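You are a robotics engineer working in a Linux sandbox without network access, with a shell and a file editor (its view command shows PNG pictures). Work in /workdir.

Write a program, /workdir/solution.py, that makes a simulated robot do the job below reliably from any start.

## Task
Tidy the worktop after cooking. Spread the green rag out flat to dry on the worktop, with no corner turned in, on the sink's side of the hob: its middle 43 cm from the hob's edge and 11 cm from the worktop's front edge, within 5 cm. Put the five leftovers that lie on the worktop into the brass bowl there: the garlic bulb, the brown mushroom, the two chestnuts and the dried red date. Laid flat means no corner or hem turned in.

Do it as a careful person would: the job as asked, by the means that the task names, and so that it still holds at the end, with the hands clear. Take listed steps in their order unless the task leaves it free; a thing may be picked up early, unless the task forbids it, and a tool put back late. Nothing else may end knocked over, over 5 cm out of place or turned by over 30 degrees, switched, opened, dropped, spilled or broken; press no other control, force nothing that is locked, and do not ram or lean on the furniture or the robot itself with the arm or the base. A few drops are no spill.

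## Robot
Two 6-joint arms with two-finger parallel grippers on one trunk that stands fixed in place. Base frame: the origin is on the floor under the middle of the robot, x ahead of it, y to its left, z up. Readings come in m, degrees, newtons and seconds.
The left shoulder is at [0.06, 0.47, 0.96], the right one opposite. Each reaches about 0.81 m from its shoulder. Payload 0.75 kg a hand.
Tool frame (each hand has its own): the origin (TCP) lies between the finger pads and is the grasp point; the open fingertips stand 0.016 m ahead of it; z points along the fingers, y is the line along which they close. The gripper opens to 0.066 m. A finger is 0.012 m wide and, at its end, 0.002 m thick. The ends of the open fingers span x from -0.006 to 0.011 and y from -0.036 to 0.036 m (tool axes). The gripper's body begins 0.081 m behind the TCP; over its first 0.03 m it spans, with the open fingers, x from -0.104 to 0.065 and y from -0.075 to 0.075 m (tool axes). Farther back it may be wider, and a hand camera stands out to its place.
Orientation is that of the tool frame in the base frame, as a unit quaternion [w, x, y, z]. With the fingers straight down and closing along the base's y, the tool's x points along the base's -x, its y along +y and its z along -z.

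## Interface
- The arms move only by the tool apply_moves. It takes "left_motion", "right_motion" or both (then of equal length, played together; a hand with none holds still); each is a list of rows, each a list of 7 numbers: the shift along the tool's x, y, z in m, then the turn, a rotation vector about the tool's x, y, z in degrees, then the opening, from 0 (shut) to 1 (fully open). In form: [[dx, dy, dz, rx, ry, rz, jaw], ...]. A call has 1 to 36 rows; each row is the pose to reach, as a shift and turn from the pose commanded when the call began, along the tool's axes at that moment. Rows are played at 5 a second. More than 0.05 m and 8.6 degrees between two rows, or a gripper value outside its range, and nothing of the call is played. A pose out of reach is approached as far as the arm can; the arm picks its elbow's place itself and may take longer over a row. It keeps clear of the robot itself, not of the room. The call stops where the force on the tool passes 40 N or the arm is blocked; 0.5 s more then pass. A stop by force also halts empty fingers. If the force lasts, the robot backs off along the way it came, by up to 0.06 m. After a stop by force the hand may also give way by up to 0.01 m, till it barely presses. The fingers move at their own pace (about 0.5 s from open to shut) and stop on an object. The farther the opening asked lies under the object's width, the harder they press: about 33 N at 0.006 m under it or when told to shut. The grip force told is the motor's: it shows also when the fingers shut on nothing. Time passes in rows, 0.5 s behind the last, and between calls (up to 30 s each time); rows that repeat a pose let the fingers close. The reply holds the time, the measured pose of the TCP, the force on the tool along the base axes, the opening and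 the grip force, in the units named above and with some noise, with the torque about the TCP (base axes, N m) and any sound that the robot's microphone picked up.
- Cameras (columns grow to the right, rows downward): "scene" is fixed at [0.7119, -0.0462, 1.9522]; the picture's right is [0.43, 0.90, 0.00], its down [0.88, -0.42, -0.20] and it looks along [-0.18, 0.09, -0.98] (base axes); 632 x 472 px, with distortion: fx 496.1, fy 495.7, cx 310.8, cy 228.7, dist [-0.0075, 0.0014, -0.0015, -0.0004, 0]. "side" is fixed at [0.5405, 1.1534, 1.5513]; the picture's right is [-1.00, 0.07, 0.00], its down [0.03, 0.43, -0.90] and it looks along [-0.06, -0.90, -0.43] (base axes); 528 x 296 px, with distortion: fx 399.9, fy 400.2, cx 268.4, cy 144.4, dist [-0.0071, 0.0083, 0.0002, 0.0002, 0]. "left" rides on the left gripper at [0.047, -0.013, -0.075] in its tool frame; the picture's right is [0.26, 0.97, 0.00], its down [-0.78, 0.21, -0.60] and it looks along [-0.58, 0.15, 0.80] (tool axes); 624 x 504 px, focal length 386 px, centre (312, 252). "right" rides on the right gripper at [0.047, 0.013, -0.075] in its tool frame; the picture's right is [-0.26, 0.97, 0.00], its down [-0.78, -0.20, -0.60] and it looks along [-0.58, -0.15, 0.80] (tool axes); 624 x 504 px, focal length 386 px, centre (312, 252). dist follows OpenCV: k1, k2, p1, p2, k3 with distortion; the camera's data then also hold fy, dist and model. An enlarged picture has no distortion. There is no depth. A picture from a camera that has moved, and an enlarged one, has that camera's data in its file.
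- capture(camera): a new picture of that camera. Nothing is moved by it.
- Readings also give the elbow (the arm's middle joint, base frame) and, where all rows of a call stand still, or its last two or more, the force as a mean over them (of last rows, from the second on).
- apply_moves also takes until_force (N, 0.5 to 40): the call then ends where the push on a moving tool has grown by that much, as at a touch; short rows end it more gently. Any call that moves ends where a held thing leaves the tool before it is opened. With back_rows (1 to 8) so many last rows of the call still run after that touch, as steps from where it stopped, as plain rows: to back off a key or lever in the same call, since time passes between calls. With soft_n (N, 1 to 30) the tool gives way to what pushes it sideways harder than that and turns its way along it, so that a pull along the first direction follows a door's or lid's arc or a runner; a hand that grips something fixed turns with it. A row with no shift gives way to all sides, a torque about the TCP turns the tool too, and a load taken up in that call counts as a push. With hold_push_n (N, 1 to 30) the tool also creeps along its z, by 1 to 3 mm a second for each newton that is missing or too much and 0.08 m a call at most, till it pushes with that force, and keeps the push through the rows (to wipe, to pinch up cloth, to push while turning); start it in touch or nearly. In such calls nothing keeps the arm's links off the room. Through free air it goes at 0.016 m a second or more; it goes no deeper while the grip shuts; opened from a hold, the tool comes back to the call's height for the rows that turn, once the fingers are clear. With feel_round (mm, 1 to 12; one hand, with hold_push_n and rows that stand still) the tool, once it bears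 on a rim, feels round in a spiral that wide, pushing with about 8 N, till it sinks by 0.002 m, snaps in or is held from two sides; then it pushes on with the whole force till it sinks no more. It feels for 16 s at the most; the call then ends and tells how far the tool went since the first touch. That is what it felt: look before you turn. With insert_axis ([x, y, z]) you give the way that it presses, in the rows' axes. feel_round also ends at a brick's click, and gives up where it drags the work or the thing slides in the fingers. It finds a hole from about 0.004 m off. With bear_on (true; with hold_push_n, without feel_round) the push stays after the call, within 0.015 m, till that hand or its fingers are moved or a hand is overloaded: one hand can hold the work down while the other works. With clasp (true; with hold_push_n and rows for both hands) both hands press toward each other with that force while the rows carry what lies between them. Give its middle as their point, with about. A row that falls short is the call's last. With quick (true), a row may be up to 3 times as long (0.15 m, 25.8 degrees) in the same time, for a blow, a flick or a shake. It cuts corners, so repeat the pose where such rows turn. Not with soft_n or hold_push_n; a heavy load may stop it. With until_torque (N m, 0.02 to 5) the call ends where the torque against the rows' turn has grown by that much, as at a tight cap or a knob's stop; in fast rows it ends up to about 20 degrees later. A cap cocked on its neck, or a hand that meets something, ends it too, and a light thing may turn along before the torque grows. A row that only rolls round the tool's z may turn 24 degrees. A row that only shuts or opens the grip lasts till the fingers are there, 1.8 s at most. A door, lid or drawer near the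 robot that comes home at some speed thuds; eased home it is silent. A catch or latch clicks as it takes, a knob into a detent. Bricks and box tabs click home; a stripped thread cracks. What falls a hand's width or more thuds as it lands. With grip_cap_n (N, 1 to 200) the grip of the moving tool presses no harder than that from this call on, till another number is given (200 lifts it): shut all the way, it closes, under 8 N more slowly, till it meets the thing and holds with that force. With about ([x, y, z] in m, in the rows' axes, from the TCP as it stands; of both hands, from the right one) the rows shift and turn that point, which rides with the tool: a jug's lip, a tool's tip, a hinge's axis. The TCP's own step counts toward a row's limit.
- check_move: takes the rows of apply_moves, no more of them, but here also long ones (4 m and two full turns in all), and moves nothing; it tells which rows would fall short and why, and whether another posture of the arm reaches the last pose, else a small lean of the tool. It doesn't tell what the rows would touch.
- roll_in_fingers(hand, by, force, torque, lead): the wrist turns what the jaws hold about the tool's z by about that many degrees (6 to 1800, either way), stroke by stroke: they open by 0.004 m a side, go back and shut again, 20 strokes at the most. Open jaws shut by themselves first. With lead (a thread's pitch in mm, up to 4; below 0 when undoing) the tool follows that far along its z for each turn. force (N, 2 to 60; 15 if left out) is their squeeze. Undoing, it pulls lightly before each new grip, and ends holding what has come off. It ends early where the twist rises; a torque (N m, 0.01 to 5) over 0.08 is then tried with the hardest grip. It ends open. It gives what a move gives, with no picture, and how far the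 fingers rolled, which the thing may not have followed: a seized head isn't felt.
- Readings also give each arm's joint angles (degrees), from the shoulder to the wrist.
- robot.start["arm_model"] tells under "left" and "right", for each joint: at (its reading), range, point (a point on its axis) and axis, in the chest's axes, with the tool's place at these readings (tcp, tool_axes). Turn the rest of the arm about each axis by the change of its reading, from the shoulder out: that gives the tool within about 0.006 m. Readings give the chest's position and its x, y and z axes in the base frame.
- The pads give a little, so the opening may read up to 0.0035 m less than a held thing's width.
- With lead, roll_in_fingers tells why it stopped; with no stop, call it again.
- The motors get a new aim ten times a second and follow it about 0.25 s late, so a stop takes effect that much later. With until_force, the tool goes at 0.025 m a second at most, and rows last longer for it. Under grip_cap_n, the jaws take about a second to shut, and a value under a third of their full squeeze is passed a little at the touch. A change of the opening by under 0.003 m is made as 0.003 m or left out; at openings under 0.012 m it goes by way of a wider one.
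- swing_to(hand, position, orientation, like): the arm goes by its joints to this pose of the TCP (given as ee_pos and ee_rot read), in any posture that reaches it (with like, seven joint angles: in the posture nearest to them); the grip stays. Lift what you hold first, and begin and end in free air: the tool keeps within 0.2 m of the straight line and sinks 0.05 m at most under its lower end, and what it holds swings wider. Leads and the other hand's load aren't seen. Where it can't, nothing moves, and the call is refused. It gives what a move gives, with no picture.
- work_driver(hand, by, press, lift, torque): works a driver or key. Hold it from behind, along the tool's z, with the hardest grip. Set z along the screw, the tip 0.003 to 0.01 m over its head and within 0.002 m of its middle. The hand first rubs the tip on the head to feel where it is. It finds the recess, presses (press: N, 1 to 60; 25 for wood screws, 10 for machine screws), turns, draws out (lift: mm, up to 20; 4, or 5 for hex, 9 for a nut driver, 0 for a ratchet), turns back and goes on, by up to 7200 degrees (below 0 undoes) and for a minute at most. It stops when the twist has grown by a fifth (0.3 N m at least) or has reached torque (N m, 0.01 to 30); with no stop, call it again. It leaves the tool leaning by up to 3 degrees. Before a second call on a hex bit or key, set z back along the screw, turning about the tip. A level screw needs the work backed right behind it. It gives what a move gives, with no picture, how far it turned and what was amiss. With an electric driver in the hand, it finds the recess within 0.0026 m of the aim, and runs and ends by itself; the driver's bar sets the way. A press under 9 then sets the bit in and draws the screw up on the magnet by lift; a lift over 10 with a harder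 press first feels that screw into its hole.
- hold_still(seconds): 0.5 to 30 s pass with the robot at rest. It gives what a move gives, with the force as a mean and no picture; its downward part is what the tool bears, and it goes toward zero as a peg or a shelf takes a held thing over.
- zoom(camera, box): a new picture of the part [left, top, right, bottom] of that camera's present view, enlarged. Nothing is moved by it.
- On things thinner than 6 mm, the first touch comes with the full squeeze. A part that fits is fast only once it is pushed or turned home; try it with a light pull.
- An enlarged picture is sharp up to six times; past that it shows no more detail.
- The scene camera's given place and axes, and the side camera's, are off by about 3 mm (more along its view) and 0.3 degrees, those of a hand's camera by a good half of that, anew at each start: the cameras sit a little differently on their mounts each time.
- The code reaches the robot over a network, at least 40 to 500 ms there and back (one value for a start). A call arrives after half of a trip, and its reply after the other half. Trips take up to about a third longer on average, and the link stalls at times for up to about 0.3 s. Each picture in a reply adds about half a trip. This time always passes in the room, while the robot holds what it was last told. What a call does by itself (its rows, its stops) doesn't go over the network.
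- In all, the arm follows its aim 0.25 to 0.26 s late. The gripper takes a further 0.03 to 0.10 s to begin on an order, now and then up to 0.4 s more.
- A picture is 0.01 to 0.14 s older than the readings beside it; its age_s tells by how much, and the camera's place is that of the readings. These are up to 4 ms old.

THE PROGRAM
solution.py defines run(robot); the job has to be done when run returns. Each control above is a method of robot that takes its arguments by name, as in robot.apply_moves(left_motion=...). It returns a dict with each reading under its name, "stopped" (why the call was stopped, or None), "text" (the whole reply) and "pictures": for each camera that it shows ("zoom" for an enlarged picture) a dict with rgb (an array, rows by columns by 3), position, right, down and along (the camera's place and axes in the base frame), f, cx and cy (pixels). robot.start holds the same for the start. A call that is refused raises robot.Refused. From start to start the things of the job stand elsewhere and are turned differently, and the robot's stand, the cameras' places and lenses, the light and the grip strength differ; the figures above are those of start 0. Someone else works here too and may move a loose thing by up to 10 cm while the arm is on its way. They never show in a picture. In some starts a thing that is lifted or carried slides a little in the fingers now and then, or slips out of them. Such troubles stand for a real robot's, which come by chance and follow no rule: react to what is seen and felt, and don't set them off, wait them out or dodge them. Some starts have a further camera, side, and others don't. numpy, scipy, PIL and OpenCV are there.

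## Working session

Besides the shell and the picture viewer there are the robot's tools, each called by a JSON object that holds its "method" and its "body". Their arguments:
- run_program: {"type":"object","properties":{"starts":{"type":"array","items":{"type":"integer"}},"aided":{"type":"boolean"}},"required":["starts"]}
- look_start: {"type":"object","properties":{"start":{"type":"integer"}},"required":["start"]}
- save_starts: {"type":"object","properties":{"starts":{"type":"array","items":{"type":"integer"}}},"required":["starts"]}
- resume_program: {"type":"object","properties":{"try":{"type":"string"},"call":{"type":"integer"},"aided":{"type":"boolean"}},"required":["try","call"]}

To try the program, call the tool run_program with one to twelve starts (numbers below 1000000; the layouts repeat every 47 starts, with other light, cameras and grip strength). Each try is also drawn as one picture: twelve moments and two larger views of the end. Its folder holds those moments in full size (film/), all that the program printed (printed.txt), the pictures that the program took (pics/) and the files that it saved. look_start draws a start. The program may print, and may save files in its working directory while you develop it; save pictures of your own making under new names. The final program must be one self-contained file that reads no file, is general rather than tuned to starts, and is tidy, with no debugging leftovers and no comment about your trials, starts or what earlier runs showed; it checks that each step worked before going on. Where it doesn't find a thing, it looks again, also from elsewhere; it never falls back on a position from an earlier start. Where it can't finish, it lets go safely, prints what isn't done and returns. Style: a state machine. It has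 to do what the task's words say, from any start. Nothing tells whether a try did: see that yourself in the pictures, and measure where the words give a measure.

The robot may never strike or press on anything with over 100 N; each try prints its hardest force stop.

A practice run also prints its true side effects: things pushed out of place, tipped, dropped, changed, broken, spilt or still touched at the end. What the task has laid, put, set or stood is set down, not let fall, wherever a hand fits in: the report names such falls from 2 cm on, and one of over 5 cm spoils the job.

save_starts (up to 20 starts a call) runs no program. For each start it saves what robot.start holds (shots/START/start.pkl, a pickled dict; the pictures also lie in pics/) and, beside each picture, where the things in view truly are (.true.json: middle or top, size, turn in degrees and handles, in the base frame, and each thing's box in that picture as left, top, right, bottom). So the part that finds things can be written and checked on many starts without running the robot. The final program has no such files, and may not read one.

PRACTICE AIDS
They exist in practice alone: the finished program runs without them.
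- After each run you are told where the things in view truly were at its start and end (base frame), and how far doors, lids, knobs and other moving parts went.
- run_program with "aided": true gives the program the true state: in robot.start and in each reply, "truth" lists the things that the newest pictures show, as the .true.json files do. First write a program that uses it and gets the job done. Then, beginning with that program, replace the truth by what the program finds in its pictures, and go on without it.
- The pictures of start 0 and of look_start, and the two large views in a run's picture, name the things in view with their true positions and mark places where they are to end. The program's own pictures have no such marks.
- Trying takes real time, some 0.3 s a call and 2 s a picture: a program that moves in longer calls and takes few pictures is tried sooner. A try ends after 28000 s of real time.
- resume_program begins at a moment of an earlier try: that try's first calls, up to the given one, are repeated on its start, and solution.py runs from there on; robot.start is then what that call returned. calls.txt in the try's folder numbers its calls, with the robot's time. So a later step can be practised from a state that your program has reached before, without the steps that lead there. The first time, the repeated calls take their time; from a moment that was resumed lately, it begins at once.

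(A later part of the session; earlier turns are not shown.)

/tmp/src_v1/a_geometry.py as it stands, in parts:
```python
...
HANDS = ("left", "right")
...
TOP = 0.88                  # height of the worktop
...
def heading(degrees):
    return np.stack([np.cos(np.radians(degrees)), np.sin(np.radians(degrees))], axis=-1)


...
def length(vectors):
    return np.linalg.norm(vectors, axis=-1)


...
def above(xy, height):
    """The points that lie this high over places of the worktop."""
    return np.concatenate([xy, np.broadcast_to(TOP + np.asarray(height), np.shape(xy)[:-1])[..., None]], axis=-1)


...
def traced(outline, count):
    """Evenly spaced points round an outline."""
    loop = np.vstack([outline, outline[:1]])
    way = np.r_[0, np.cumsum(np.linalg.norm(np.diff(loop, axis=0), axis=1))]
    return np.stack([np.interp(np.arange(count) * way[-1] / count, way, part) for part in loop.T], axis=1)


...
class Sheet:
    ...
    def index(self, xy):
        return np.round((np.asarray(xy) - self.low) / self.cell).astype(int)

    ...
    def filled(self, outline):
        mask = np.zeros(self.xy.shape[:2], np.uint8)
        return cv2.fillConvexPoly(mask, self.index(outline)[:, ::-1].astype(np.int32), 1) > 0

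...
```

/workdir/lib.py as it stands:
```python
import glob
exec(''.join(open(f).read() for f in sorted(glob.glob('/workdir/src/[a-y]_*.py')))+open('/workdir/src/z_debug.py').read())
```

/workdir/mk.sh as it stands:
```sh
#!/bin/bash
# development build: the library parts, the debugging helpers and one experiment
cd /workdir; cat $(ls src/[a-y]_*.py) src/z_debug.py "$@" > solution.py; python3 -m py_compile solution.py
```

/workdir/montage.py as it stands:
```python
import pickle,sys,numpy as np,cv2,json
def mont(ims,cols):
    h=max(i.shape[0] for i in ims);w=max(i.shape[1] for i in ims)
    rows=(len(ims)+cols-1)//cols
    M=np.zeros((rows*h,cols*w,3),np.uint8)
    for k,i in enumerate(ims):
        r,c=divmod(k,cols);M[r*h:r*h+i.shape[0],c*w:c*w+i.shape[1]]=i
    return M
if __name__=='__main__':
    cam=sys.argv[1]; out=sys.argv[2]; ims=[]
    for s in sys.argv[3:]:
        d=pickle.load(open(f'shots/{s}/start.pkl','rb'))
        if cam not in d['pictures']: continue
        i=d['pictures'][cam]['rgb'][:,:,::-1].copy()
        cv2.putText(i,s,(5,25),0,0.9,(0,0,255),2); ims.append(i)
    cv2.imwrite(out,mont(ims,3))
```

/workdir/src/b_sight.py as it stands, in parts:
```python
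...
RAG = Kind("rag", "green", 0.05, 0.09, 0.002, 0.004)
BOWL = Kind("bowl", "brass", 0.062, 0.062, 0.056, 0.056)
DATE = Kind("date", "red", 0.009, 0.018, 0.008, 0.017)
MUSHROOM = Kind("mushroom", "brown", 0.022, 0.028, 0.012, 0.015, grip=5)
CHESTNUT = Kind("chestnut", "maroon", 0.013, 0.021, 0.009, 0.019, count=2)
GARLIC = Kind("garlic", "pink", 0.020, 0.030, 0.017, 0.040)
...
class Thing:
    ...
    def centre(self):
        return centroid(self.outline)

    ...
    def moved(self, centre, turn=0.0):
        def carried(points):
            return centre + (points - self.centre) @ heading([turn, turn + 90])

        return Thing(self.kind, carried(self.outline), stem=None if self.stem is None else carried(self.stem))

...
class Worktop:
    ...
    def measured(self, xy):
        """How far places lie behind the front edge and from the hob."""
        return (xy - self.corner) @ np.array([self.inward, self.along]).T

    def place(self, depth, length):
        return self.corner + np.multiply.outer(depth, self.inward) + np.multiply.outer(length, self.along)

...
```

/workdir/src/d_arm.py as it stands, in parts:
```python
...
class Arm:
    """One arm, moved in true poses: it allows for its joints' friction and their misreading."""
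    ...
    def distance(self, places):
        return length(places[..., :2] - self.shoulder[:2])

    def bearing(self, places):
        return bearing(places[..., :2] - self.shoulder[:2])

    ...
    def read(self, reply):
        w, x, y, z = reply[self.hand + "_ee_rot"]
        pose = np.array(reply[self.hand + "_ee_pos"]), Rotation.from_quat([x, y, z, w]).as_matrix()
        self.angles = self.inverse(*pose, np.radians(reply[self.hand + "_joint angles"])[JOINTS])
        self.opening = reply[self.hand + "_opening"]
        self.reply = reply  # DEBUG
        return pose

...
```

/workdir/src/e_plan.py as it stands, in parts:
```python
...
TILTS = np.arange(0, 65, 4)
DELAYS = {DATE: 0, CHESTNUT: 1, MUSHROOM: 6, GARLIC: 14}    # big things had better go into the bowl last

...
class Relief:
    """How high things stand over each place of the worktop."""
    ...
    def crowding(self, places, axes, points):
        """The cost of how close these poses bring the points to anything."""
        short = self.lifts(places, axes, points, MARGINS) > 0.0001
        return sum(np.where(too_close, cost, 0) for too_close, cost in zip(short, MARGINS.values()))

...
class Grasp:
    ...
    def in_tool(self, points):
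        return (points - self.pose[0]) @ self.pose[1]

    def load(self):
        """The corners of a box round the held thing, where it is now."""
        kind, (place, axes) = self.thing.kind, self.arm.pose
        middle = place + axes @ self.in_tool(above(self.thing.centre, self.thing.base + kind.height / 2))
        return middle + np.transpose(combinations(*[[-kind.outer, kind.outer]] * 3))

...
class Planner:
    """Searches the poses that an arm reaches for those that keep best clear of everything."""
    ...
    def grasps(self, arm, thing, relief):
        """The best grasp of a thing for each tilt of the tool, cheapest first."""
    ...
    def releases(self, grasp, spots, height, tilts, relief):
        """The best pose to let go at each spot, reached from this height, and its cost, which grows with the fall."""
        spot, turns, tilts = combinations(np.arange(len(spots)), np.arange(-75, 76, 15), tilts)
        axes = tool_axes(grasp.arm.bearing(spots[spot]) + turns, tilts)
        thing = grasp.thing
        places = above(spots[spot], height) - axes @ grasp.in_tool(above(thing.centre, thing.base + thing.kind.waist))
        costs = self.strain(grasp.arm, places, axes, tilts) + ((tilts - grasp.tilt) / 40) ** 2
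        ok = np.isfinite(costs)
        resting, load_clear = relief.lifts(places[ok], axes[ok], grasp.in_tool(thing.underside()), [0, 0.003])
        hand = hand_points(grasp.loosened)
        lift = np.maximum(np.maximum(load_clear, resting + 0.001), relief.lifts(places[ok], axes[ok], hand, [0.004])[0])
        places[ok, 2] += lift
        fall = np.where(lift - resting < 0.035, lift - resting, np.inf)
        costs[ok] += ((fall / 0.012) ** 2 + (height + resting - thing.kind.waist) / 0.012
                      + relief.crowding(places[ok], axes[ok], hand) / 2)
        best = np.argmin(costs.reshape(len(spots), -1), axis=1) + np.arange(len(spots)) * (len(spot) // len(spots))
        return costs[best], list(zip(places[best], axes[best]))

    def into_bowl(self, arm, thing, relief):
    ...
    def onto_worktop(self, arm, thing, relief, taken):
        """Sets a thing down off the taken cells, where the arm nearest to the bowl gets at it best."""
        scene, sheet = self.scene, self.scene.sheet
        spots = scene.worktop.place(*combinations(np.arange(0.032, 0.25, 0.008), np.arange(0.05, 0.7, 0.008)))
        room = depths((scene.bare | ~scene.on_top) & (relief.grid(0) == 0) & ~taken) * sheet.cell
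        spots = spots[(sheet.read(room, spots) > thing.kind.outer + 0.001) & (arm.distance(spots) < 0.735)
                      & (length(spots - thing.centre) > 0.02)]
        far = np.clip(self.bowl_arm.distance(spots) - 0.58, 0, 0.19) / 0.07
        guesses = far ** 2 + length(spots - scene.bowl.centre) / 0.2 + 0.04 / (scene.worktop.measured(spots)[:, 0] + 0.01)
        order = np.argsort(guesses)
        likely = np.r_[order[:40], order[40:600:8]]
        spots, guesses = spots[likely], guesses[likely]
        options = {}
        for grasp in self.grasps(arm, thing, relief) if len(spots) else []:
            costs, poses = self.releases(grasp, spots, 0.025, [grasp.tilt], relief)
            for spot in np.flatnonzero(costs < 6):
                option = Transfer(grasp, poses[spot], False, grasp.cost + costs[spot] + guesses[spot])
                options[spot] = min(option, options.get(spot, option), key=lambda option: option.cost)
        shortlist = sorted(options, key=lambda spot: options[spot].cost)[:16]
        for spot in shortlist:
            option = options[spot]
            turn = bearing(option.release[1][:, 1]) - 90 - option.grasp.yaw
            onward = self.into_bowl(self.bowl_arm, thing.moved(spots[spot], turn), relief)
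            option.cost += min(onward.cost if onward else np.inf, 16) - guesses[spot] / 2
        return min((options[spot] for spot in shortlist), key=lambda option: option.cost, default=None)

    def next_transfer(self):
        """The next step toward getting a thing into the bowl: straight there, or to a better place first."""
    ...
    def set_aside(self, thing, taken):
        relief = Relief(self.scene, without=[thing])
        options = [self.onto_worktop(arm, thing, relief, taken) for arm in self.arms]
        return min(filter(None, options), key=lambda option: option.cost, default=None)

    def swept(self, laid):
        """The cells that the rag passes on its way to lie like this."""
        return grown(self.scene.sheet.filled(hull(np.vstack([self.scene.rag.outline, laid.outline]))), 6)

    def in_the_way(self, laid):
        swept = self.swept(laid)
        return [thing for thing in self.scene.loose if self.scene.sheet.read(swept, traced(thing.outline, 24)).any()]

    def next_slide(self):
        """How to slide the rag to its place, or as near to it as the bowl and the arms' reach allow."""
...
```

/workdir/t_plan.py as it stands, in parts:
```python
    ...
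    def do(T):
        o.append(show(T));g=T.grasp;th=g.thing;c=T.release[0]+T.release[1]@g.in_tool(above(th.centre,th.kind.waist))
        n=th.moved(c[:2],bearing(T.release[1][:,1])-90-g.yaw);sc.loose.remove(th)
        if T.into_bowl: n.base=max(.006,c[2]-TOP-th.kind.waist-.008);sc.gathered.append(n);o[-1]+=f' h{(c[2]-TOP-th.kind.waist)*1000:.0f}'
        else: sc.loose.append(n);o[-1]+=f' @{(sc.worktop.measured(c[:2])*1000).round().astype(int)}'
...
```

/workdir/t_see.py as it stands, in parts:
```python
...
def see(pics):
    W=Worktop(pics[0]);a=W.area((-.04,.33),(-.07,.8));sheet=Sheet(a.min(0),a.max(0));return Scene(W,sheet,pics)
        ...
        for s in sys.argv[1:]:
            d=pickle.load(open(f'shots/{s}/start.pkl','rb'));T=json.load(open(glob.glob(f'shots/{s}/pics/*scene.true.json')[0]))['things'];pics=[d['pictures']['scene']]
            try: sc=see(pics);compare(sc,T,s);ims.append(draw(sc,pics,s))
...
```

```bash
cd /workdir/runs; for s in 160 172; do echo == $s; grep -v '^   locate\|^  \[\|^STATE' 012_start$s/debug.txt | grep -A14 'PLAN date' | cut -c1-210 | head -34; done
```

```text
== 160
PLAN date right bowl at [ 0.489 -0.273  0.898] yaw 1 tilt 0 width 0.02 open 0.045 cost 0.1 1.9 release [ 0.516 -0.113  0.908] tilt 16.0
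move right 12 t 61.7 miss mm [0.9 0.6 0.4] ways [-1  1 -1 -1 -1  1] travel [-22.9  34.5 -23.1  -2.4 -13.4   8. ] excess [-0.04  0.    0.07  0.03  0.37  0.05] J3 78.0 minJ5 79.0 F [-9.6, -3.4, -0.7] jaw 0.045 0.
look right [ 0.488  -0.2722  0.9695] surprise mm [-2.2  0.6  1.2] deg [ 0.2  0.  -0.2]
still there date 60 hidden 0 absent 0
move right 8 t 64.5 miss mm [ 0.7 -0.7  0.6] ways [-1  1  1 -1 -1  1] travel [-0.2  3.3  6.4 -0.1 -9.3  0.3] excess [ 0.04 -0.12  0.33  0.08 -0.13 -0.25] J3 84.0 minJ5 69.0 F [4.1, 2.3, 7.7] jaw 0.045 0.1
move right 4 t 66.0 miss mm [-1.1 -0.9  0.1] ways [-1  1  1  1 -1 -1] travel [-0.1  0.3  2.1  0.3 -2.8 -0.5] excess [ 0.1   0.29 -0.36 -0.15  0.39  0.25] J3 86.0 minJ5 67.0 F [3.6, 2.6, 6.2] jaw 0.045 0.1
settle miss [-1.1 -1.   0.1]
grip right 0.0 t 69.9 jaw 0.0 21.8
grip right 0.012 t 71.4 jaw 0.012 0.0
move right 8 t 73.7 miss mm [-1.2  0.3  0.5] ways [-1 -1 -1  1  1 -1] travel [ 0.  -4.5 -7.9  0.1 12.1  0. ] excess [ 0.09  0.37 -0.5  -0.21  0.37  0.2 ] J3 78.0 minJ5 69.0 F [-1.8, 0.0, -9.3] jaw 0.012 0.1
move right 12 t 76.8 miss mm [-0.1 -1.2 -2.6] ways [ 1 -1  1 -1  1  1] travel [ 25.8 -34.9  23.4  -0.4  12.1  -3.2] excess [-0.01 -0.05 -0.44  0.25  0.08 -0.25] J3 102.0 minJ5 79.0 F [7.9, 7.9, 2.0] jaw 0.012 0
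SURVEY 3 rag (array([0.107, 0.43 ]), array([0.1  , 0.149], dtype=float32)) bowl [ 0.517 -0.113] [('date', 0.514, -0.194), ('mushroom', 0.503, -0.005), ('chestnut', 0.486, 0.131), ('chestnut', 0.486, 0.076), ('g
  options date [None, ('r', True, 1.5, 3.1)]
  options chestnut [('l', True, 0.4, 10.6), ('r', True, 6.7, 9.2), ('l', False, 0.6, 10.4), ('r', False, 6.7, 12.0)]
  options chestnut [('l', True, 0.5, 12.0), ('r', True, 2.3, 4.4)]
PLAN date right bowl at [ 0.514 -0.196  0.9  ] yaw 91 tilt 16 width 0.03 open 0.054 cost 1.5 3.1 release [ 0.521 -0.103  0.909] tilt 16.0
move right 17 t 84.7 miss mm [-0.5 -0.4  1.6] ways [-1  1 -1  1  1 -1] travel [-25.8  41.8 -33.   15.1 -15.6 -90.1] excess [-0.    0.17  0.01  0.06 -0.18  0.13] J3 69.0 minJ5 73.0 F [-21.7, -8.5, -5.8] jaw 0.05
look right [ 0.5106 -0.2036  0.9698] surprise mm [-2.7  3.  -0.5] deg [ 0.4 -0.1 -0.3]
still there date 60 hidden 36 absent 0
move right 8 t 87.4 miss mm [-0.1  0.3  0.2] ways [ 1  1  1  1 -1 -1] travel [ 0.5  3.6  5.2  0.5 -8.7 -1.3] excess [-0.14  0.31 -0.28  0.29  0.4  -0.17] J3 74.0 minJ5 67.0 F [4.9, 1.4, 7.4] jaw 0.0544 0.1
move right 4 t 88.9 miss mm [ 0.1 -0.1  0.5] ways [ 1  1  1  1 -1 -1] travel [ 0.   1.1  0.4  0.4 -1.1 -0.7] excess [-0.16  0.26 -0.1   0.3   0.16 -0.19] J3 74.0 minJ5 65.0 F [4.4, 1.9, 6.4] jaw 0.0544 0.1
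settle miss [ 0.1 -0.1  0.5]
grip right 0.0 t 92.0 jaw 0.0285 8.3
move right 17 t 96.2 miss mm [-0.9  1.2  5.1] ways [ 1 -1 -1 -1  1  1] travel [ 11.5   4.6 -21.7 -11.7   6.9  54.4] excess [-0.11  0.35  0.46 -0.06 -0.44  0.09] J3 53.0 minJ5 66.0 F [-4.6, -4.6, -9.6] jaw 0.028
look right [ 0.5236 -0.1046  0.9683] surprise mm [ 3.1 -2.4  1.6] deg [-0.2  0.2  0.2]
still there bowl 39 hidden 21 absent 0
move right 8 t 98.9 miss mm [ 1.9 -2.   2.9] ways [ 1  1  1 -1 -1 -1] travel [ 0.1  0.5  8.4 -0.1 -9.4 -0.7] excess [ 0.14  0.42 -0.28 -0.08  0.32  0.51] J3 61.0 minJ5 63.0 F [4.1, 2.6, 6.4] jaw 0.0285 7.6
move right 4 t 100.4 miss mm [-0.5  0.5 -0.5] ways [ 1  1  1 -1 -1  1] travel [ 0.4  0.8  0.8 -0.1 -1.1  0.4] excess [-0.04  0.4  -0.38  0.05  0.42 -0.2 ] J3 62.0 minJ5 62.0 F [5.2, 3.0, 6.6] jaw 0.0285 7.5
settle miss [-0.5  0.4 -0.6]
grip right 0.041499999999999995 t 101.9 jaw 0.0415 0.1
== 172
PLAN date right bowl at [ 0.481 -0.277  0.898] yaw 1 tilt 0 width 0.022 open 0.045 cost 0.2 1.9 release [ 0.508 -0.117  0.908] tilt 16.0
move right 12 t 64.5 miss mm [-1.1 -0.9  0.4] ways [-1  1 -1  1  1  1] travel [-25.3  36.9 -26.1   2.5  -9.3   2.6] excess [ 0.12  0.5  -0.74 -0.05  0.42  0.21] J3 75.0 minJ5 83.0 F [-17.9, -8.0, -5.3] jaw 0.04
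look right [ 0.4794 -0.278   0.9668] surprise mm [-0.3 -0.1 -1.5] deg [ 0.1 -0.   0. ]
still there date 60 hidden 0 absent 0
move right 8 t 67.5 miss mm [ 0.6  0.4 -1.7] ways [-1  1  1  1 -1  1] travel [ 0.   3.3  6.1 -0.  -9.2  0.4] excess [ 0.11  0.05  0.15 -0.16  0.07 -0.1 ] J3 81.0 minJ5 74.0 F [3.9, 2.2, 5.9] jaw 0.045 0.0
move right 4 t 69.1 miss mm [ 0.   0.  -1.5] ways [-1  1  1  1 -1 -1] travel [-0.   0.7  1.2 -0.  -1.8 -0.1] excess [ 0.11 -0.2   0.25 -0.12 -0.02 -0.1 ] J3 82.0 minJ5 72.0 F [3.6, 2.7, 6.2] jaw 0.045 0.0
settle miss [ 0.   0.  -1.5]
grip right 0.0 t 74.3 jaw 0.0 19.9
grip right 0.012 t 76.1 jaw 0.012 0.1
move right 8 t 78.5 miss mm [-0.4 -0.1  2.6] ways [-1 -1 -1  1  1 -1] travel [-0.  -3.9 -8.7  0.1 12.3 -0.4] excess [ 0.26  0.47 -0.14 -0.19  0.07  0.38] J3 74.0 minJ5 74.0 F [-2.6, -0.7, -8.7] jaw 0.012 0.1
move right 11 t 81.5 miss mm [-2.1 -0.6 -1.5] ways [ 1 -1  1  1  1  1] travel [ 23.9 -35.1  25.2  -0.3  10.3  -5. ] excess [-0.37  0.29 -0.51  0.07  0.1  -0.58] J3 99.0 minJ5 84.0 F [8.7, 9.0, 4.8] jaw 0.012 0.
SURVEY 3 rag (array([0.107, 0.434]), array([0.1  , 0.149], dtype=float32)) bowl [ 0.509 -0.116] [('date', 0.543, -0.323), ('mushroom', 0.496, -0.008), ('chestnut', 0.479, 0.127), ('chestnut', 0.479, 0.072), ('g
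  options date [None, ('r', True, 1.6, 3.8)]
  options chestnut [('l', True, 0.4, 11.0), None, ('l', False, 0.7, 11.6), None]
  options chestnut [('l', True, 0.5, 12.6), ('r', True, 2.3, 4.5)]
PLAN date right bowl at [ 0.543 -0.321  0.898] yaw 89 tilt 0 width 0.032 open 0.057 cost 1.6 3.8 release [ 0.509 -0.117  0.914] tilt 16.0
move right 13 t 87.9 miss mm [ 0.4 -1.2  1.7] ways [-1  1 -1  1  1 -1] travel [-31.3  45.4 -41.7   0.5  -4.1 -90.3] excess [ 0.26  0.16  0.04 -0.36 -0.03  0.24] J3 57.0 minJ5 86.0 F [-3.4, -0.8, 1.8] jaw 0.0573
look right [ 0.5431 -0.3231  0.9694] surprise mm [ 0.5 -1.4 -0.4] deg [-0.  -0.3  0. ]
still there date 60 hidden 29 absent 0
move right 8 t 90.9 miss mm [-0.7  0.6 -0.8] ways [ 1  1  1 -1 -1  1] travel [  0.5   1.5   8.9  -0.5 -10.5   0.8] excess [-0.08  0.43 -0.74 -0.01  0.75 -0.3 ] J3 66.0 minJ5 80.0 F [5.4, 1.2, 6.5] jaw 0.0573 0.
move right 4 t 92.5 miss mm [-0.7  0.6 -1.9] ways [ 1  1  1 -1 -1 -1] travel [ 0.   1.4  0.1 -0.  -0.5 -0.3] excess [-0.1  -0.1  -0.11  0.02 -0.05  0.11] J3 66.0 minJ5 79.0 F [-7.8, -1.8, 3.1] jaw 0.0573 0.1
settle miss [-0.7  0.6 -1.9]
grip right 0.0 t 95.7 jaw 0.0309 7.0
move right 19 t 100.4 miss mm [0.4 1.4 4.2] ways [ 1 -1 -1 -1  1  1] travel [ 20.7  -0.5 -11.1   0.1  -5.6  71.5] excess [-0.14  0.13  0.5   0.19 -0.17 -0.23] J3 55.0 minJ5 68.0 F [-1.9, -2.7, -8.3] jaw 0.0309 
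look right [ 0.5074 -0.114   0.966 ] surprise mm [-1.5  0.7 -0.1] deg [ 0.1  0.1 -0. ]
still there bowl 44 hidden 23 absent 0
move right 7 t 103.2 miss mm [0.2 0.5 4. ] ways [-1  1  1  1 -1 -1] travel [-0.4  0.6  6.8  0.4 -7.7 -0.7] excess [ 0.03  0.55 -0.32 -0.04  0.44  0.18] J3 62.0 minJ5 67.0 F [3.7, 3.6, 6.2] jaw 0.0309 7.2
move right 4 t 104.8 miss mm [-0.3 -0.4 -1.1] ways [-1  1  1  1 -1  1] travel [ 0.   0.9  0.9 -0.2 -1.   0.4] excess [ 0.02  0.53 -0.53  0.12  0.54 -0.23] J3 62.0 minJ5 65.0 F [4.4, 3.3, 6.0] jaw 0.0309 6.9
settle miss [-0.3 -0.4 -1.1]
grip right 0.043899999999999995 t 106.6 jaw 0.0441 0.0
```

```bash
cd /workdir/runs && grep -v '^   locate\|^move\|^  \[\|^STATE\|^still\|^look\|options' 012_start183/debug.txt | sed 's/rag (array.*dtype=float32)) //' | cut -c1-200 | head -70; cat 012_start183/calls.txt | head -5
```

```text
SURVEY 0 bowl [ 0.566 -0.12 ] [('date', 0.536, -0.28), ('mushroom', 0.625, -0.016), ('chestnut', 0.535, 0.123), ('chestnut', 0.535, 0.068), ('garlic', 0.605, -0.306)] in: []
PLAN mushroom left worktop at [ 0.619 -0.011  0.914] yaw -41 tilt 52 width 0.012 open 0.036 cost 4.3 12.2 release [ 0.55  -0.009  0.915] tilt 52.0
settle miss [ 1.1 -0.7  0.5]
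grip left 0.0 t 24.2 jaw 0.0101 8.4
settle miss [ 0.1 -0.2  3.5]
grip left 0.0231 t 33.1 jaw 0.023 0.0
SURVEY 1 bowl [ 0.566 -0.12 ] [('date', 0.536, -0.28), ('mushroom', 0.555, -0.013), ('chestnut', 0.535, 0.123), ('chestnut', 0.535, 0.068), ('garlic', 0.605, -0.306)] in: []
PLAN slide left [0.6   0.261 0.901] [0.617 0.061 0.901] tilt 40.0
press miss [ 0.5 -0.1 -2.9]
slide miss [ 1.1 -0.2 -3.2]
SURVEY 2 bowl [ 0.565 -0.12 ] [('date', 0.536, -0.28), ('mushroom', 0.555, -0.013), ('chestnut', 0.535, 0.123), ('chestnut', 0.535, 0.068), ('garlic', 0.605, -0.306)] in: []
PLAN date right bowl at [ 0.538 -0.28   0.898] yaw -2 tilt 0 width 0.021 open 0.045 cost 0.1 3.3 release [ 0.58  -0.109  0.912] tilt 32.0
settle miss [-0.5 -0.4  0.6]
grip right 0.0 t 81.0 jaw 0.0192 8.6
settle miss [ 0.1 -0.9 -0.1]
grip right 0.03219999999999999 t 92.4 jaw 0.0321 0.1
SURVEY 3 bowl [ 0.565 -0.12 ] [('mushroom', 0.555, -0.013), ('chestnut', 0.535, 0.123), ('chestnut', 0.535, 0.068), ('garlic', 0.605, -0.306)] in: []
PLAN chestnut right bowl at [0.525 0.064 0.898] yaw 31 tilt 52 width 0.032 open 0.051 cost 3.5 6.8 release [ 0.56  -0.121  0.93 ] tilt 24.0
settle miss [-1.3 -0.1  2.1]
grip right 0.0 t 115.1 jaw 0.0287 8.2
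STOPPED stopped in row 9 (right hand): the held thing left the tool; the commanded pose is now the measured one | TEXT t: 117.9 ; left_ee_pos: [0.245, 0.2629, 1.0809] ; left_ee_rot: [-0.001, 0.272, 0.
grip right 0.012 t 122.8 jaw 0.012 0.1
SURVEY 4 bowl [ 0.565 -0.12 ] [('mushroom', 0.556, -0.012), ('chestnut', 0.535, 0.123), ('chestnut', 0.592, 0.0), ('garlic', 0.605, -0.306)] in: []
PLAN mushroom right bowl at [ 0.549 -0.013  0.915] yaw 7 tilt 48 width 0.012 open 0.03 cost 2.2 4.7 release [ 0.55  -0.131  0.929] tilt 24.0
settle miss [0.8 0.7 1.2]
grip right 0.0 t 144.7 jaw 0.0101 5.2
settle miss [-0.3 -0.3  1.1]
grip right 0.0231 t 155.7 jaw 0.0232 0.1
SURVEY 5 bowl [ 0.565 -0.12 ] [('chestnut', 0.535, 0.123), ('chestnut', 0.592, -0.0), ('garlic', 0.605, -0.306)] in: ['mushroom']
PLAN chestnut left worktop at [0.538 0.129 0.899] yaw -90 tilt 40 width 0.027 open 0.051 cost 1.4 10.5 release [0.552 0.008 0.9  ] tilt 40.0
settle miss [ 1.  -0.5  1.6]
grip left 0.0 t 177.9 jaw 0.0314 8.7
settle miss [ 0.5 -0.2 -0.8]
grip left 0.044399999999999995 t 187.9 jaw 0.0443 0.0
SURVEY 6 bowl [ 0.565 -0.12 ] [('chestnut', 0.592, -0.0), ('chestnut', 0.557, 0.005), ('garlic', 0.605, -0.306)] in: ['mushroom']
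PLAN chestnut right bowl at [0.552 0.003 0.899] yaw 14 tilt 48 width 0.032 open 0.051 cost 2.7 5.9 release [ 0.582 -0.109  0.929] tilt 32.0
settle miss [ 0.7 -1.6  2.3]
grip right 0.0 t 211.0 jaw 0.0281 8.4
settle miss [-0.7 -0.6 -1.4]
grip right 0.0411 t 221.4 jaw 0.0412 0.1
SURVEY 7 bowl [ 0.565 -0.12 ] [('chestnut', 0.592, -0.0), ('garlic', 0.605, -0.306)] in: ['mushroom']
PLAN chestnut left worktop at [0.589 0.003 0.899] yaw -53 tilt 48 width 0.03 open 0.048 cost 2.0 11.2 release [0.553 0.006 0.899] tilt 48.0
settle miss [-1.2 -0.9  1.2]
grip left 0.0 t 242.3 jaw 0.0298 8.1
settle miss [ 0.9 -1.9  1.3]
grip left 0.042800000000000005 t 250.9 jaw 0.0428 0.0
SURVEY 8 bowl [ 0.565 -0.12 ] [('chestnut', 0.556, 0.002), ('garlic', 0.605, -0.306)] in: ['mushroom']
PLAN chestnut right bowl at [ 0.546 -0.001  0.899] yaw 14 tilt 48 width 0.033 open 0.051 cost 2.6 5.9 release [ 0.577 -0.111  0.931] tilt 32.0
settle miss [ 0.3 -1.1  1.1]
grip right 0.0 t 274.1 jaw 0.0293 6.8
STOPPED stopped in row 4 (right hand): the held thing left the tool; the commanded pose is now the measured one | TEXT t: 276.4 ; left_ee_pos: [0.246, 0.2611, 1.0776] ; left_ee_rot: [-0.002, 0.268, 0.
grip right 0.012 t 278.2 jaw 0.012 0.1
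SURVEY 9 bowl [ 0.565 -0.12 ] [('chestnut', 0.561, -0.003), ('garlic', 0.605, -0.306)] in: ['mushroom']
PLAN chestnut right bowl at [ 0.554 -0.005  0.899] yaw 7 tilt 48 width 0.031 open 0.042 cost 4.1 7.4 release [ 0.58  -0.111  0.93 ] tilt 32.0
settle miss [0.4 0.1 1. ]
grip right 0.0 t 301.5 jaw 0.0287 9.1
STOPPED stopped in row 6 (right hand): the held thing left the tool; the commanded pose is now the measured one | TEXT t: 303.9 ; left_ee_pos: [0.2457, 0.2611, 1.0776] ; left_ee_rot: [-0.003, 0.268, 0
grip right 0.012 t 308.6 jaw 0.012 0.0
SURVEY 10 bowl [ 0.565 -0.12 ] [('chestnut', 0.563, 0.001), ('garlic', 0.605, -0.306)] in: ['mushroom']
PLAN chestnut right bowl at [ 0.559 -0.     0.899] yaw 7 tilt 48 width 0.031 open 0.054 cost 8.2 11.5 release [ 0.582 -0.108  0.929] tilt 32.0
settle miss [-0.3  1.3  0.3]
grip right 0.0 t 331.4 jaw 0.0287 8.3
settle miss [0.5 1.6 3.3]
grip right 0.0417 t 342.4 jaw 0.0416 0.1
SURVEY 11 bowl [ 0.565 -0.12 ] [('garlic', 0.605, -0.306)] in: ['mushroom']
PLAN garlic right bowl at [ 0.606 -0.301  0.899] yaw 71 tilt 12 width 0.047 open 0.066 cost 0.9 5.4 release [ 0.586 -0.104  0.936] tilt 32.0
settle miss [-0.2  1.8 -0. ]
grip right 0.0 t 363.4 jaw 0.0433 7.8
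settle miss [-1.7  0.3 -1.9]
grip right 0.0563 t 373.8 jaw 0.0564 0.0
1 2.6 s apply_moves
2 5.3 s apply_moves
3 5.7 s capture
4 6.8 s capture
5 7.5 s zoom
```

```bash
cd /workdir/runs && for s in 157 158 181; do echo == $s; grep -v '^   locate\|^move\|^  \[\|^STATE\|^still\|^look\|^SURVEY\|^grip' 012_start$s/debug.txt | grep -B3 -A2 'PLAN chestnut' | cut -c1-200 | head -20; done
```

```text
== 157
  options chestnut [('l', True, 0.3, 8.1), None, ('l', False, 0.5, 19.7), None]
  options chestnut [('l', True, 0.3, 7.7), ('r', True, 5.5, 8.7), ('l', False, 0.4, 19.5), ('r', False, 5.5, 11.6)]
  options mushroom [('l', True, 0.5, 5.0), ('r', True, 2.8, 5.7)]
PLAN chestnut left bowl at [0.487 0.124 0.899] yaw -87 tilt 8 width 0.026 open 0.051 cost 0.3 7.7 release [ 0.514 -0.059  0.938] tilt 48.0
settle miss [-0.3 -1.1  0.7]
settle miss [-0.3  0.6  0.2]
  options chestnut [('l', True, 0.3, 8.0), None, ('l', False, 0.5, 19.5), None]
  options mushroom [('l', True, 0.5, 4.9), ('r', True, 2.8, 5.7)]
PLAN chestnut left bowl at [0.487 0.177 0.898] yaw -88 tilt 0 width 0.026 open 0.051 cost 0.3 8.0 release [ 0.515 -0.06   0.938] tilt 48.0
settle miss [-0.  -0.1  0.9]
settle miss [-0.2 -0.   0. ]
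== 158
  options chestnut [('l', True, 0.3, 8.0), None, ('l', False, 1.2, 21.0), None]
  options chestnut [('l', True, 0.4, 7.6), ('r', True, 6.3, 9.5), ('l', False, 1.2, 21.0), ('r', False, 6.3, 13.2)]
  options mushroom [('l', True, 0.5, 4.9), ('r', True, 3.2, 5.9)]
PLAN chestnut left bowl at [0.479 0.124 0.899] yaw -88 tilt 8 width 0.025 open 0.048 cost 0.4 7.6 release [ 0.505 -0.057  0.938] tilt 48.0
settle miss [-0.4 -0.3 -0.2]
settle miss [-0.2  0.5  0. ]
  options chestnut [('l', True, 0.3, 7.9), None, ('l', False, 1.3, 20.9), None]
  options mushroom [('l', True, 0.5, 4.8), ('r', True, 3.2, 6.1)]
PLAN chestnut left bowl at [0.479 0.178 0.898] yaw -89 tilt 0 width 0.025 open 0.048 cost 0.3 7.9 release [ 0.505 -0.057  0.938] tilt 48.0
settle miss [0.2 0.3 0.1]
settle miss [1.  0.9 1.3]
== 181
  options chestnut [('l', True, 0.3, 7.3), None, ('l', False, 1.0, 20.9), None]
  options chestnut [('l', True, 0.3, 7.5), ('r', True, 6.0, 9.3), ('l', False, 1.2, 20.6), ('r', False, 6.0, 12.4)]
  options mushroom [('l', True, 0.4, 4.5), ('r', True, 2.9, 5.8)]
PLAN chestnut left bowl at [0.487 0.17  0.898] yaw -53 tilt 0 width 0.029 open 0.054 cost 0.3 7.3 release [ 0.513 -0.067  0.938] tilt 48.0
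settle miss [0.1 1.4 1.6]
settle miss [-1.4  0.5 -5. ]
  options chestnut [('l', True, 0.3, 7.4), ('r', True, 6.0, 9.2), ('l', False, 1.1, 20.6), ('r', False, 6.0, 13.2)]
  options mushroom [('l', True, 0.4, 4.6), ('r', True, 2.9, 5.9)]
PLAN chestnut left bowl at [0.487 0.119 0.899] yaw -87 tilt 4 width 0.026 open 0.051 cost 0.3 7.4 release [ 0.503 -0.063  0.937] tilt 40.0
settle miss [ 0.2 -0.6  0.6]
settle miss [-0.   0.5 -0.5]
```

View /workdir/runs/012_start158/film.png

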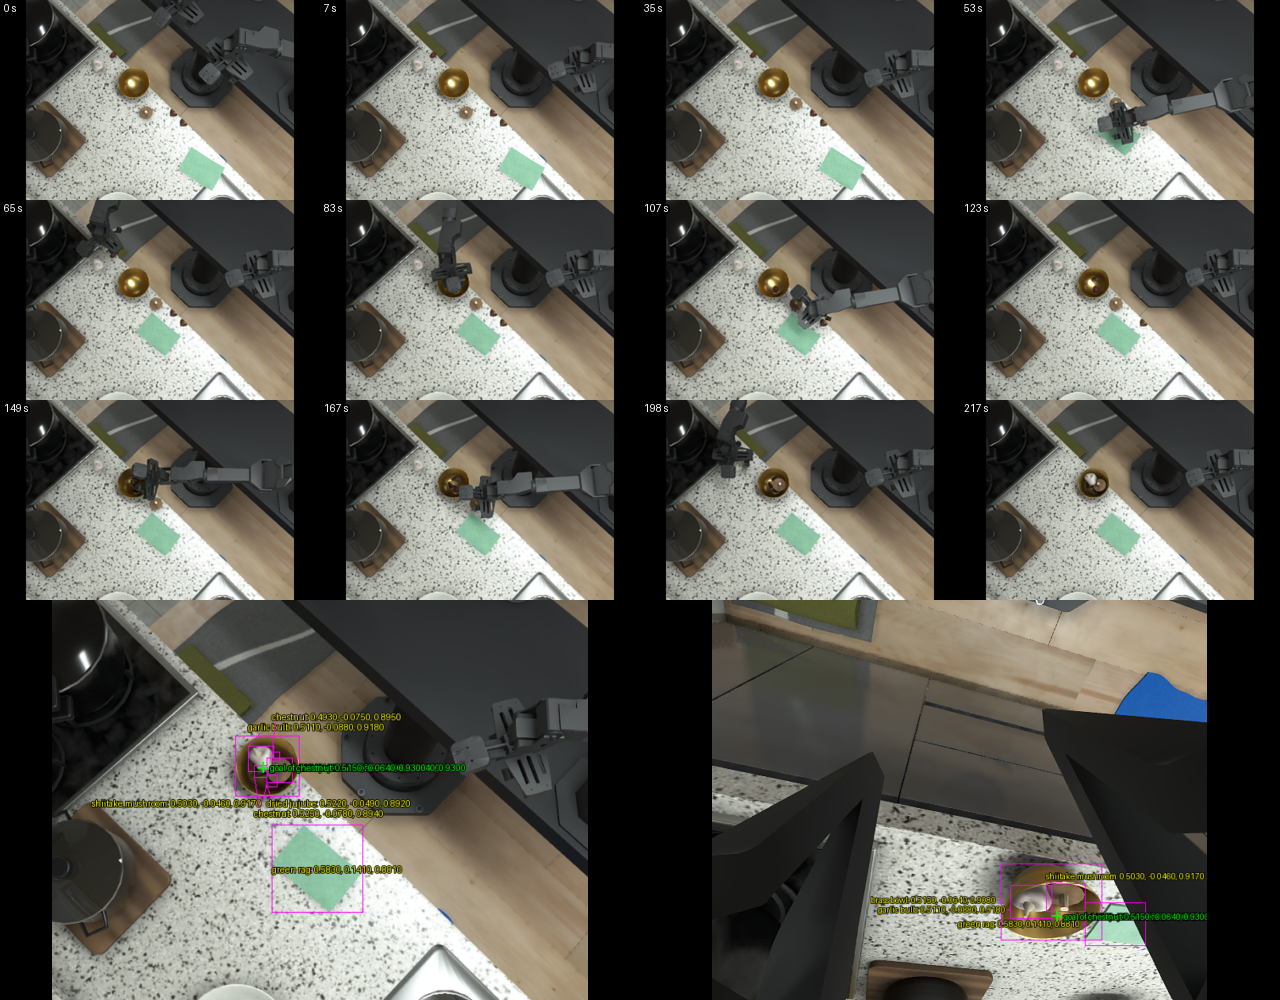

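```bash
cd /workdir && python3 - <<'E'
p='src/e_plan.py';s=open(p).read()
s=s.replace('''        fall = np.where(lift - resting < 0.035, lift - resting, np.inf)
        costs[ok] += ((fall / 0.012) ** 2 + (height + resting - thing.kind.waist) / 0.012
                      + relief.crowding(places[ok], axes[ok], hand) / 2)
''','''        fall = np.where(lift - resting < 0.035, lift - resting, np.inf)
        rest = height + resting - thing.kind.waist
        costs[ok] += (fall / 0.012) ** 2 + rest / 0.012 + relief.crowding(places[ok], axes[ok], hand) / 2
        if thing.kind in (DATE, CHESTNUT):      # these roll on from wherever they land
            costs[ok] += np.clip(rest + fall - 0.028, 0, 0.016) / 0.002
''')
s=s.replace("option.cost += min(onward.cost if onward else np.inf, 16) - guesses[spot] / 2","option.cost += (onward.cost if onward else 30) - guesses[spot] / 2")
s=s.replace("DELAYS = {DATE: 0, CHESTNUT: 1, MUSHROOM: 6, GARLIC: 14}","DELAYS = {DATE: 0, CHESTNUT: 1, MUSHROOM: 12, GARLIC: 24}")
open(p,'w').write(s)
E
(timeout 500 python3 t_plan.py 0 1 5 13 16 17 18 21 28 > /tmp/p1.txt 2>&1 & timeout 500 python3 t_plan.py 25 26 30 34 36 40 42 43 > /tmp/p2.txt 2>&1; wait); cat /tmp/p1.txt /tmp/p2.txt | sed 's/press\[[^]]*\] //' | cut -c1-280
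```

```text
0 [0.01 0.01] 3s m:lw t32 s66 c6 @[ 32 338] | rag t36 sh[0 0] | d:rB t0 s-4 c2 h10 | c:rB t44 s59 c5 h19 | c:rB t52 s81 c8 h26 | m:rB t40 s59 c4 h32 | g:rB t20 s53 c5 h41
1 [-0.  0.] 5s m:rw t40 s75 c6 @[128  58] | rag t32 sh[0 0] | d:rB t0 s-16 c2 h10 | c:rB t44 s54 c4 h21 | c:rB t52 s75 c7 h27 | m:rB t12 s48 c3 h36 | g:rB t12 s67 c5 h42
5 [ 0. -0.] 5s m:rw t40 s60 c4 @[ 64 114] | rag t36 sh[0 0] | d:rB t0 s-10 c2 h10 | c:rB t44 s56 c4 h21 | c:rB t52 s76 c8 h27 | m:rB t4 s45 c3 h37 | g:rB t16 s54 c5 h43
13 [ 0.05 -0.04] 4s m:lw t48 s53 c9 @[ 32 330] | rag t40 sh[0 0] | d:rB t0 s20 c2 h10 | c:rB t40 s65 c5 h20 | c:rB t52 s70 c8 h26 | m:rB t40 s56 c4 h30 | g:rB t20 s26 c5 h40
16 [0.01 0.05] 5s m:lw t24 s50 c7 @[ 32 338] | rag t28 sh[0 0] | d:rB t0 s13 c3 h11 | c:rB t48 s83 c8 h25 | c:lB t0 s39 c13 h37 | m:lB t24 s55 c5 h41 | g:rB t36 s59 c6 h49
17 [0.   0.05] 3s m:lw t32 s60 c8 @[ 32 330] | rag t28 sh[0 0] | d:rB t0 s12 c3 h12 | c:rB t52 s74 c8 h25 | c:lB t0 s40 c12 h36 | m:lB t24 s55 c5 h40 | g:rB t8 s50 c5 h48
18 [0.   0.05] 3s m:lw t32 s58 c8 @[ 32 330] | rag t28 sh[0 0] | d:rB t0 s13 c3 h10 | c:rB t52 s76 c8 h25 | c:lB t0 s34 c15 h40 | m:lB t24 s52 c5 h42 | g:rB t16 s48 c6 h50
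21 [-0.    0.04] 4s m:lw t24 s43 c7 @[ 32 330] | rag t28 sh[0 0] | d:rB t0 s8 c3 h10 | c:rB t52 s68 c7 h25 | c:lB t0 s38 c13 h40 | m:lB t24 s58 c6 h50 | g:rB t12 s60 c7 h56
28 [0. 0.] 4s m:rw t40 s71 c5 @[ 56 122] | rag t36 sh[0 0] | d:rB t0 s-8 c2 h10 | c:rB t44 s61 c4 h19 | c:rB t52 s81 c9 h22 | m:rB t12 s17 c2 h26 | g:rB t8 s52 c4 h36
25 [ 0.05 -0.  ] 5s m:lw t44 s59 c8 @[ 32 338] | rag t40 sh[0 0] | d:rB t0 s36 c3 h13 | c:rB t52 s65 c7 h26 | c:lw t28 s49 c15 @[ 32 410] | c:rB t48 s82 c10 h24 | m:rB t48 s59 c5 h33 | g:rB t40 s67 c6 h38
26 [0.05 0.  ] 7s m:lw t44 s43 c9 @[ 32 330] | rag t40 sh[0 0] | d:rB t0 s34 c3 h13 | c:rB t48 s72 c7 h26 | c:lw t28 s47 c14 @[ 32 410] | c:rB t52 s71 c10 h28 | m:rB t48 s65 c6 h37 | g:rB t20 s55 c5 h44
30 [0.05 0.  ] 6s m:rw t40 s76 c6 @[ 72 122] | rag t40 sh[0 0] | d:rB t0 s30 c3 h13 | c:rB t52 s61 c6 h27 | c:lw t36 s29 c13 @[ 32 354] | c:rB t48 s62 c9 h28 | m:rB t16 s53 c4 h39 | g:rB t36 s59 c9 h53
34 [ 0.06 -0.05] 4s m:rw t52 s82 c9 @[ 88 122] | rag t40 sh[0 0] | d:rB t12 s-19 c2 h9 | c:rB t44 s55 c5 h20 | c:rB t52 s67 c7 h26 | m:rB t16 s58 c3 h33 | g:rB t12 s24 c5 h41
36 [0.05 0.01] 5s m:rw t44 s81 c9 @[ 48 106] | rag t40 sh[0 0] | d:rB t8 s9 c3 h12 | c:rB t52 s65 c7 h27 | c:lw t36 s30 c13 @[ 32 346] | c:rB t48 s65 c9 h28 | m:rB t12 s48 c4 h39 | g:rB t16 s54 c6 h44
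40 [0.01 0.06] 5s m:lw t28 s55 c9 @[ 32 330] | rag t28 sh[0 0] | d:rB t0 s22 c3 h15 | c:rB t52 s84 c9 h28 | c:lB t0 s36 c14 h42 | m:lB t24 s50 c6 h39 | g:rB t16 s49 c6 h54
42 [0.05 0.  ] 5s m:lw t52 s77 c12 @[ 32 330] | rag t40 sh[0 0] | d:rB t0 s30 c3 h13 | c:rB t52 s64 c7 h25 | c:lw t28 s44 c13 @[ 32 402] | c:rB t48 s75 c9 h26 | m:rB t48 s64 c6 h30 | g:rB t12 s62 c6 h49
43 [-0.  0.] 4s rag t36 sh[0 0] | d:rB t0 s-15 c2 h10 | c:rB t44 s55 c4 h22 | c:rB t52 s76 c8 h28 | m:rB t44 s69 c7 h34 | g:rB t4 s58 c4 h41
```

```bash
cd /workdir && cat > t_stress.py <<'E'
from lib import *
import lib,json,sys,time,types
from t_see import see
lib.DEBUG=lambda *a:None
seed,count=int(sys.argv[1]),int(sys.argv[2]); only=[int(a) for a in sys.argv[3:]]
def gap(a,b):
    if cv2.pointPolygonTest(np.float32(b.outline),tuple(map(float,a.centre)),False)>0: return -1
    return min(-cv2.pointPolygonTest(np.float32(b.outline),tuple(map(float,p)),True) for p in traced(a.outline,24))
for trial in only or range(seed,seed+count):
    rng=np.random.default_rng(trial);s=rng.integers(47)
    d=pickle.load(open(f'shots/{s}/start.pkl','rb'));sc=see([d['pictures']['scene']]);sc.gathered=[];sc.heap=sc.heap[:0]
    if len(sc.loose)<5: continue
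    arms=[Arm(types.SimpleNamespace(start=d),h) for h in HANDS];o=[];victim=(sc.loose+[sc.rag,sc.bowl])[rng.choice(7,p=[.17,.17,.17,.17,.17,.07,.08])];note=''
    def disturb(th):
        global victim,note
        if th is not victim: return False
        victim=None
        for _ in range(200):
            n=th.moved(th.centre+rng.uniform(.04,.1)*heading(rng.uniform(0,360)));m=sc.worktop.measured(n.outline)
            if m[:,0].min()>-.004-.02*(th.kind is BOWL) and m[:,1].min()>.006 and m[:,1].max()<.745 and all(gap(n,t)>.007 and gap(t,n)>.007 for t in sc.things if t is not th):
                note=f'{th.kind.name}->{(sc.worktop.measured(n.centre)*1000).round().astype(int)} d{min(a.distance(n.centre) for a in arms):.3f}'
                if th.kind is RAG: sc.rag=n
                elif th.kind is BOWL: sc.bowl=n
                else: sc.loose[sc.loose.index(th)]=n
                return True
    def do(T):
        g=T.grasp;th=g.thing
        if disturb(th) or T.into_bowl and disturb(sc.bowl): return
        c=T.release[0]+T.release[1]@g.in_tool(above(th.centre,th.kind.waist))
        o.append(f"{th.kind.name[:1]}:{g.arm.hand[0]}{'B' if T.into_bowl else 'w'}{g.cost:.0f}")
        n=th.moved(c[:2],bearing(T.release[1][:,1])-90-g.yaw);sc.loose.remove(th)
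        if T.into_bowl:
            n.base=max(.006,c[2]-TOP-th.kind.waist-.008);o[-1]+=f'h{(c[2]-TOP-th.kind.waist)*1000:.0f}'
            if th.kind in (MUSHROOM,GARLIC): n.base=.018;sc.gathered.append(n)
            else: sc.heap=np.vstack([sc.heap,sc.sheet.xy[sc.sheet.filled(n.outline)]])
        else: sc.loose.append(n)
    bad=''
    for k in range(16):
        P=Planner(sc,arms,[]);T=None
        if length(sc.rag.centre-sc.worktop.place(.11,.43))>.015 and 'rag' not in o:
            S=P.next_slide()
            if S:
                B=P.in_the_way(S.laid)
                if not B:
                    if not disturb(sc.rag): sc.rag=S.laid;o.append('rag')
                    continue
                T=P.set_aside(B[0],P.swept(S.laid))
            if T is None: bad+=' ORDER' if S else ' NOSLIDE'
        if not sc.loose: break
        T=T or P.next_transfer()
        if T is None: bad+=' STUCK';break
        do(T)
    else: bad+=' LOOP'
    print(trial,s,(sc.worktop.corner-[.473,-.342]).round(2),note,' '.join(o),bad and '!!'+bad,flush=True)
E
(timeout 560 python3 t_stress.py 0 100 > /tmp/s1.txt 2>&1 & timeout 560 python3 t_stress.py 100 100 > /tmp/s2.txt 2>&1; wait); cat /tmp/s1.txt /tmp/s2.txt | wc -l;  cat /tmp/s1.txt /tmp/s2.txt | grep '!!\|Error' | cut -c1-200
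```

```text
195
129 26 [0.05 0.  ] mushroom->[162 357] d0.773 d:rB0h13 c:rB3h27 c:lw1 c:rB3h27 g:rB1h30 !! ORDER ORDER ORDER ORDER ORDER ORDER STUCK
135 22 [-0.   -0.05] mushroom->[221 375] d0.775 rag d:rB0h9 c:rB1h25 c:rB2h28 g:rB0h28 !! STUCK
143 43 [-0.  0.] bowl->[ 84 229] d0.610 rag d:rB0h11 c:rB2h28 c:lw1 c:rB1h27 g:rB1h30 !! STUCK
149 14 [ 0.05 -0.05] mushroom->[ 99 338] d0.695 d:rB0h10 c:rB2h23 c:rB3h28 g:rB1h27 !! ORDER ORDER ORDER ORDER ORDER STUCK
162 25 [ 0.05 -0.  ] mushroom->[118 321] d0.736 rag d:rB0h13 c:rB3h28 c:lw1 c:rB3h28 g:rB2h29 !! STUCK
182 36 [0.05 0.01] mushroom->[129 327] d0.753 d:rB0h13 c:rB4h28 c:lw1 c:rB3h26 g:rB1h30 !! ORDER ORDER ORDER ORDER ORDER ORDER STUCK
```

```bash
cd /workdir && cat >> t_stress.py <<'E'
    if only:
        for th in sc.loose:
            R=Relief(sc,without=[th]);P=Planner(sc,arms,[])
            print('  ',th.kind.name,th.centre.round(3),'bowl',sc.bowl.centre.round(3),[(a.hand,a.distance(th.centre).round(3),[(int(g.tilt),round(g.cost,1)) for g in P.grasps(a,th,R)]) for a in arms],[P.into_bowl(a,th,R) is not None for a in arms])
E
timeout 200 python3 t_stress.py 0 0 143 149 162 182 | cut -c1-330
```

```text
143 43 [-0.  0.] bowl->[ 84 229] d0.610 rag d:rB0h11 c:rB2h28 c:lw1 c:rB1h27 g:rB1h30 !! STUCK
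   mushroom [ 0.623 -0.048] bowl [ 0.554 -0.112] [('left', np.float64(0.765), []), ('right', np.float64(0.704), [])] [False, False]
149 14 [ 0.05 -0.05] mushroom->[ 99 338] d0.695 d:rB0h10 c:rB2h23 c:rB3h28 g:rB1h27 !! ORDER ORDER ORDER ORDER ORDER STUCK
   mushroom [ 0.617 -0.055] bowl [ 0.559 -0.164] [('left', np.float64(0.765), []), ('right', np.float64(0.695), [])] [False, False]
162 25 [ 0.05 -0.  ] mushroom->[118 321] d0.736 rag d:rB0h13 c:rB3h28 c:lw1 c:rB3h28 g:rB2h29 !! STUCK
   mushroom [ 0.644 -0.023] bowl [ 0.566 -0.115] [('left', np.float64(0.764), []), ('right', np.float64(0.736), [])] [False, False]
182 36 [0.05 0.01] mushroom->[129 327] d0.753 d:rB0h13 c:rB4h28 c:lw1 c:rB3h26 g:rB1h30 !! ORDER ORDER ORDER ORDER ORDER ORDER STUCK
   mushroom [ 0.653 -0.006] bowl [ 0.563 -0.112] [('left', np.float64(0.76), []), ('right', np.float64(0.753), [])] [False, False]
```

```bash
cd /workdir && ./mk.sh
```

```text
(no output)
```

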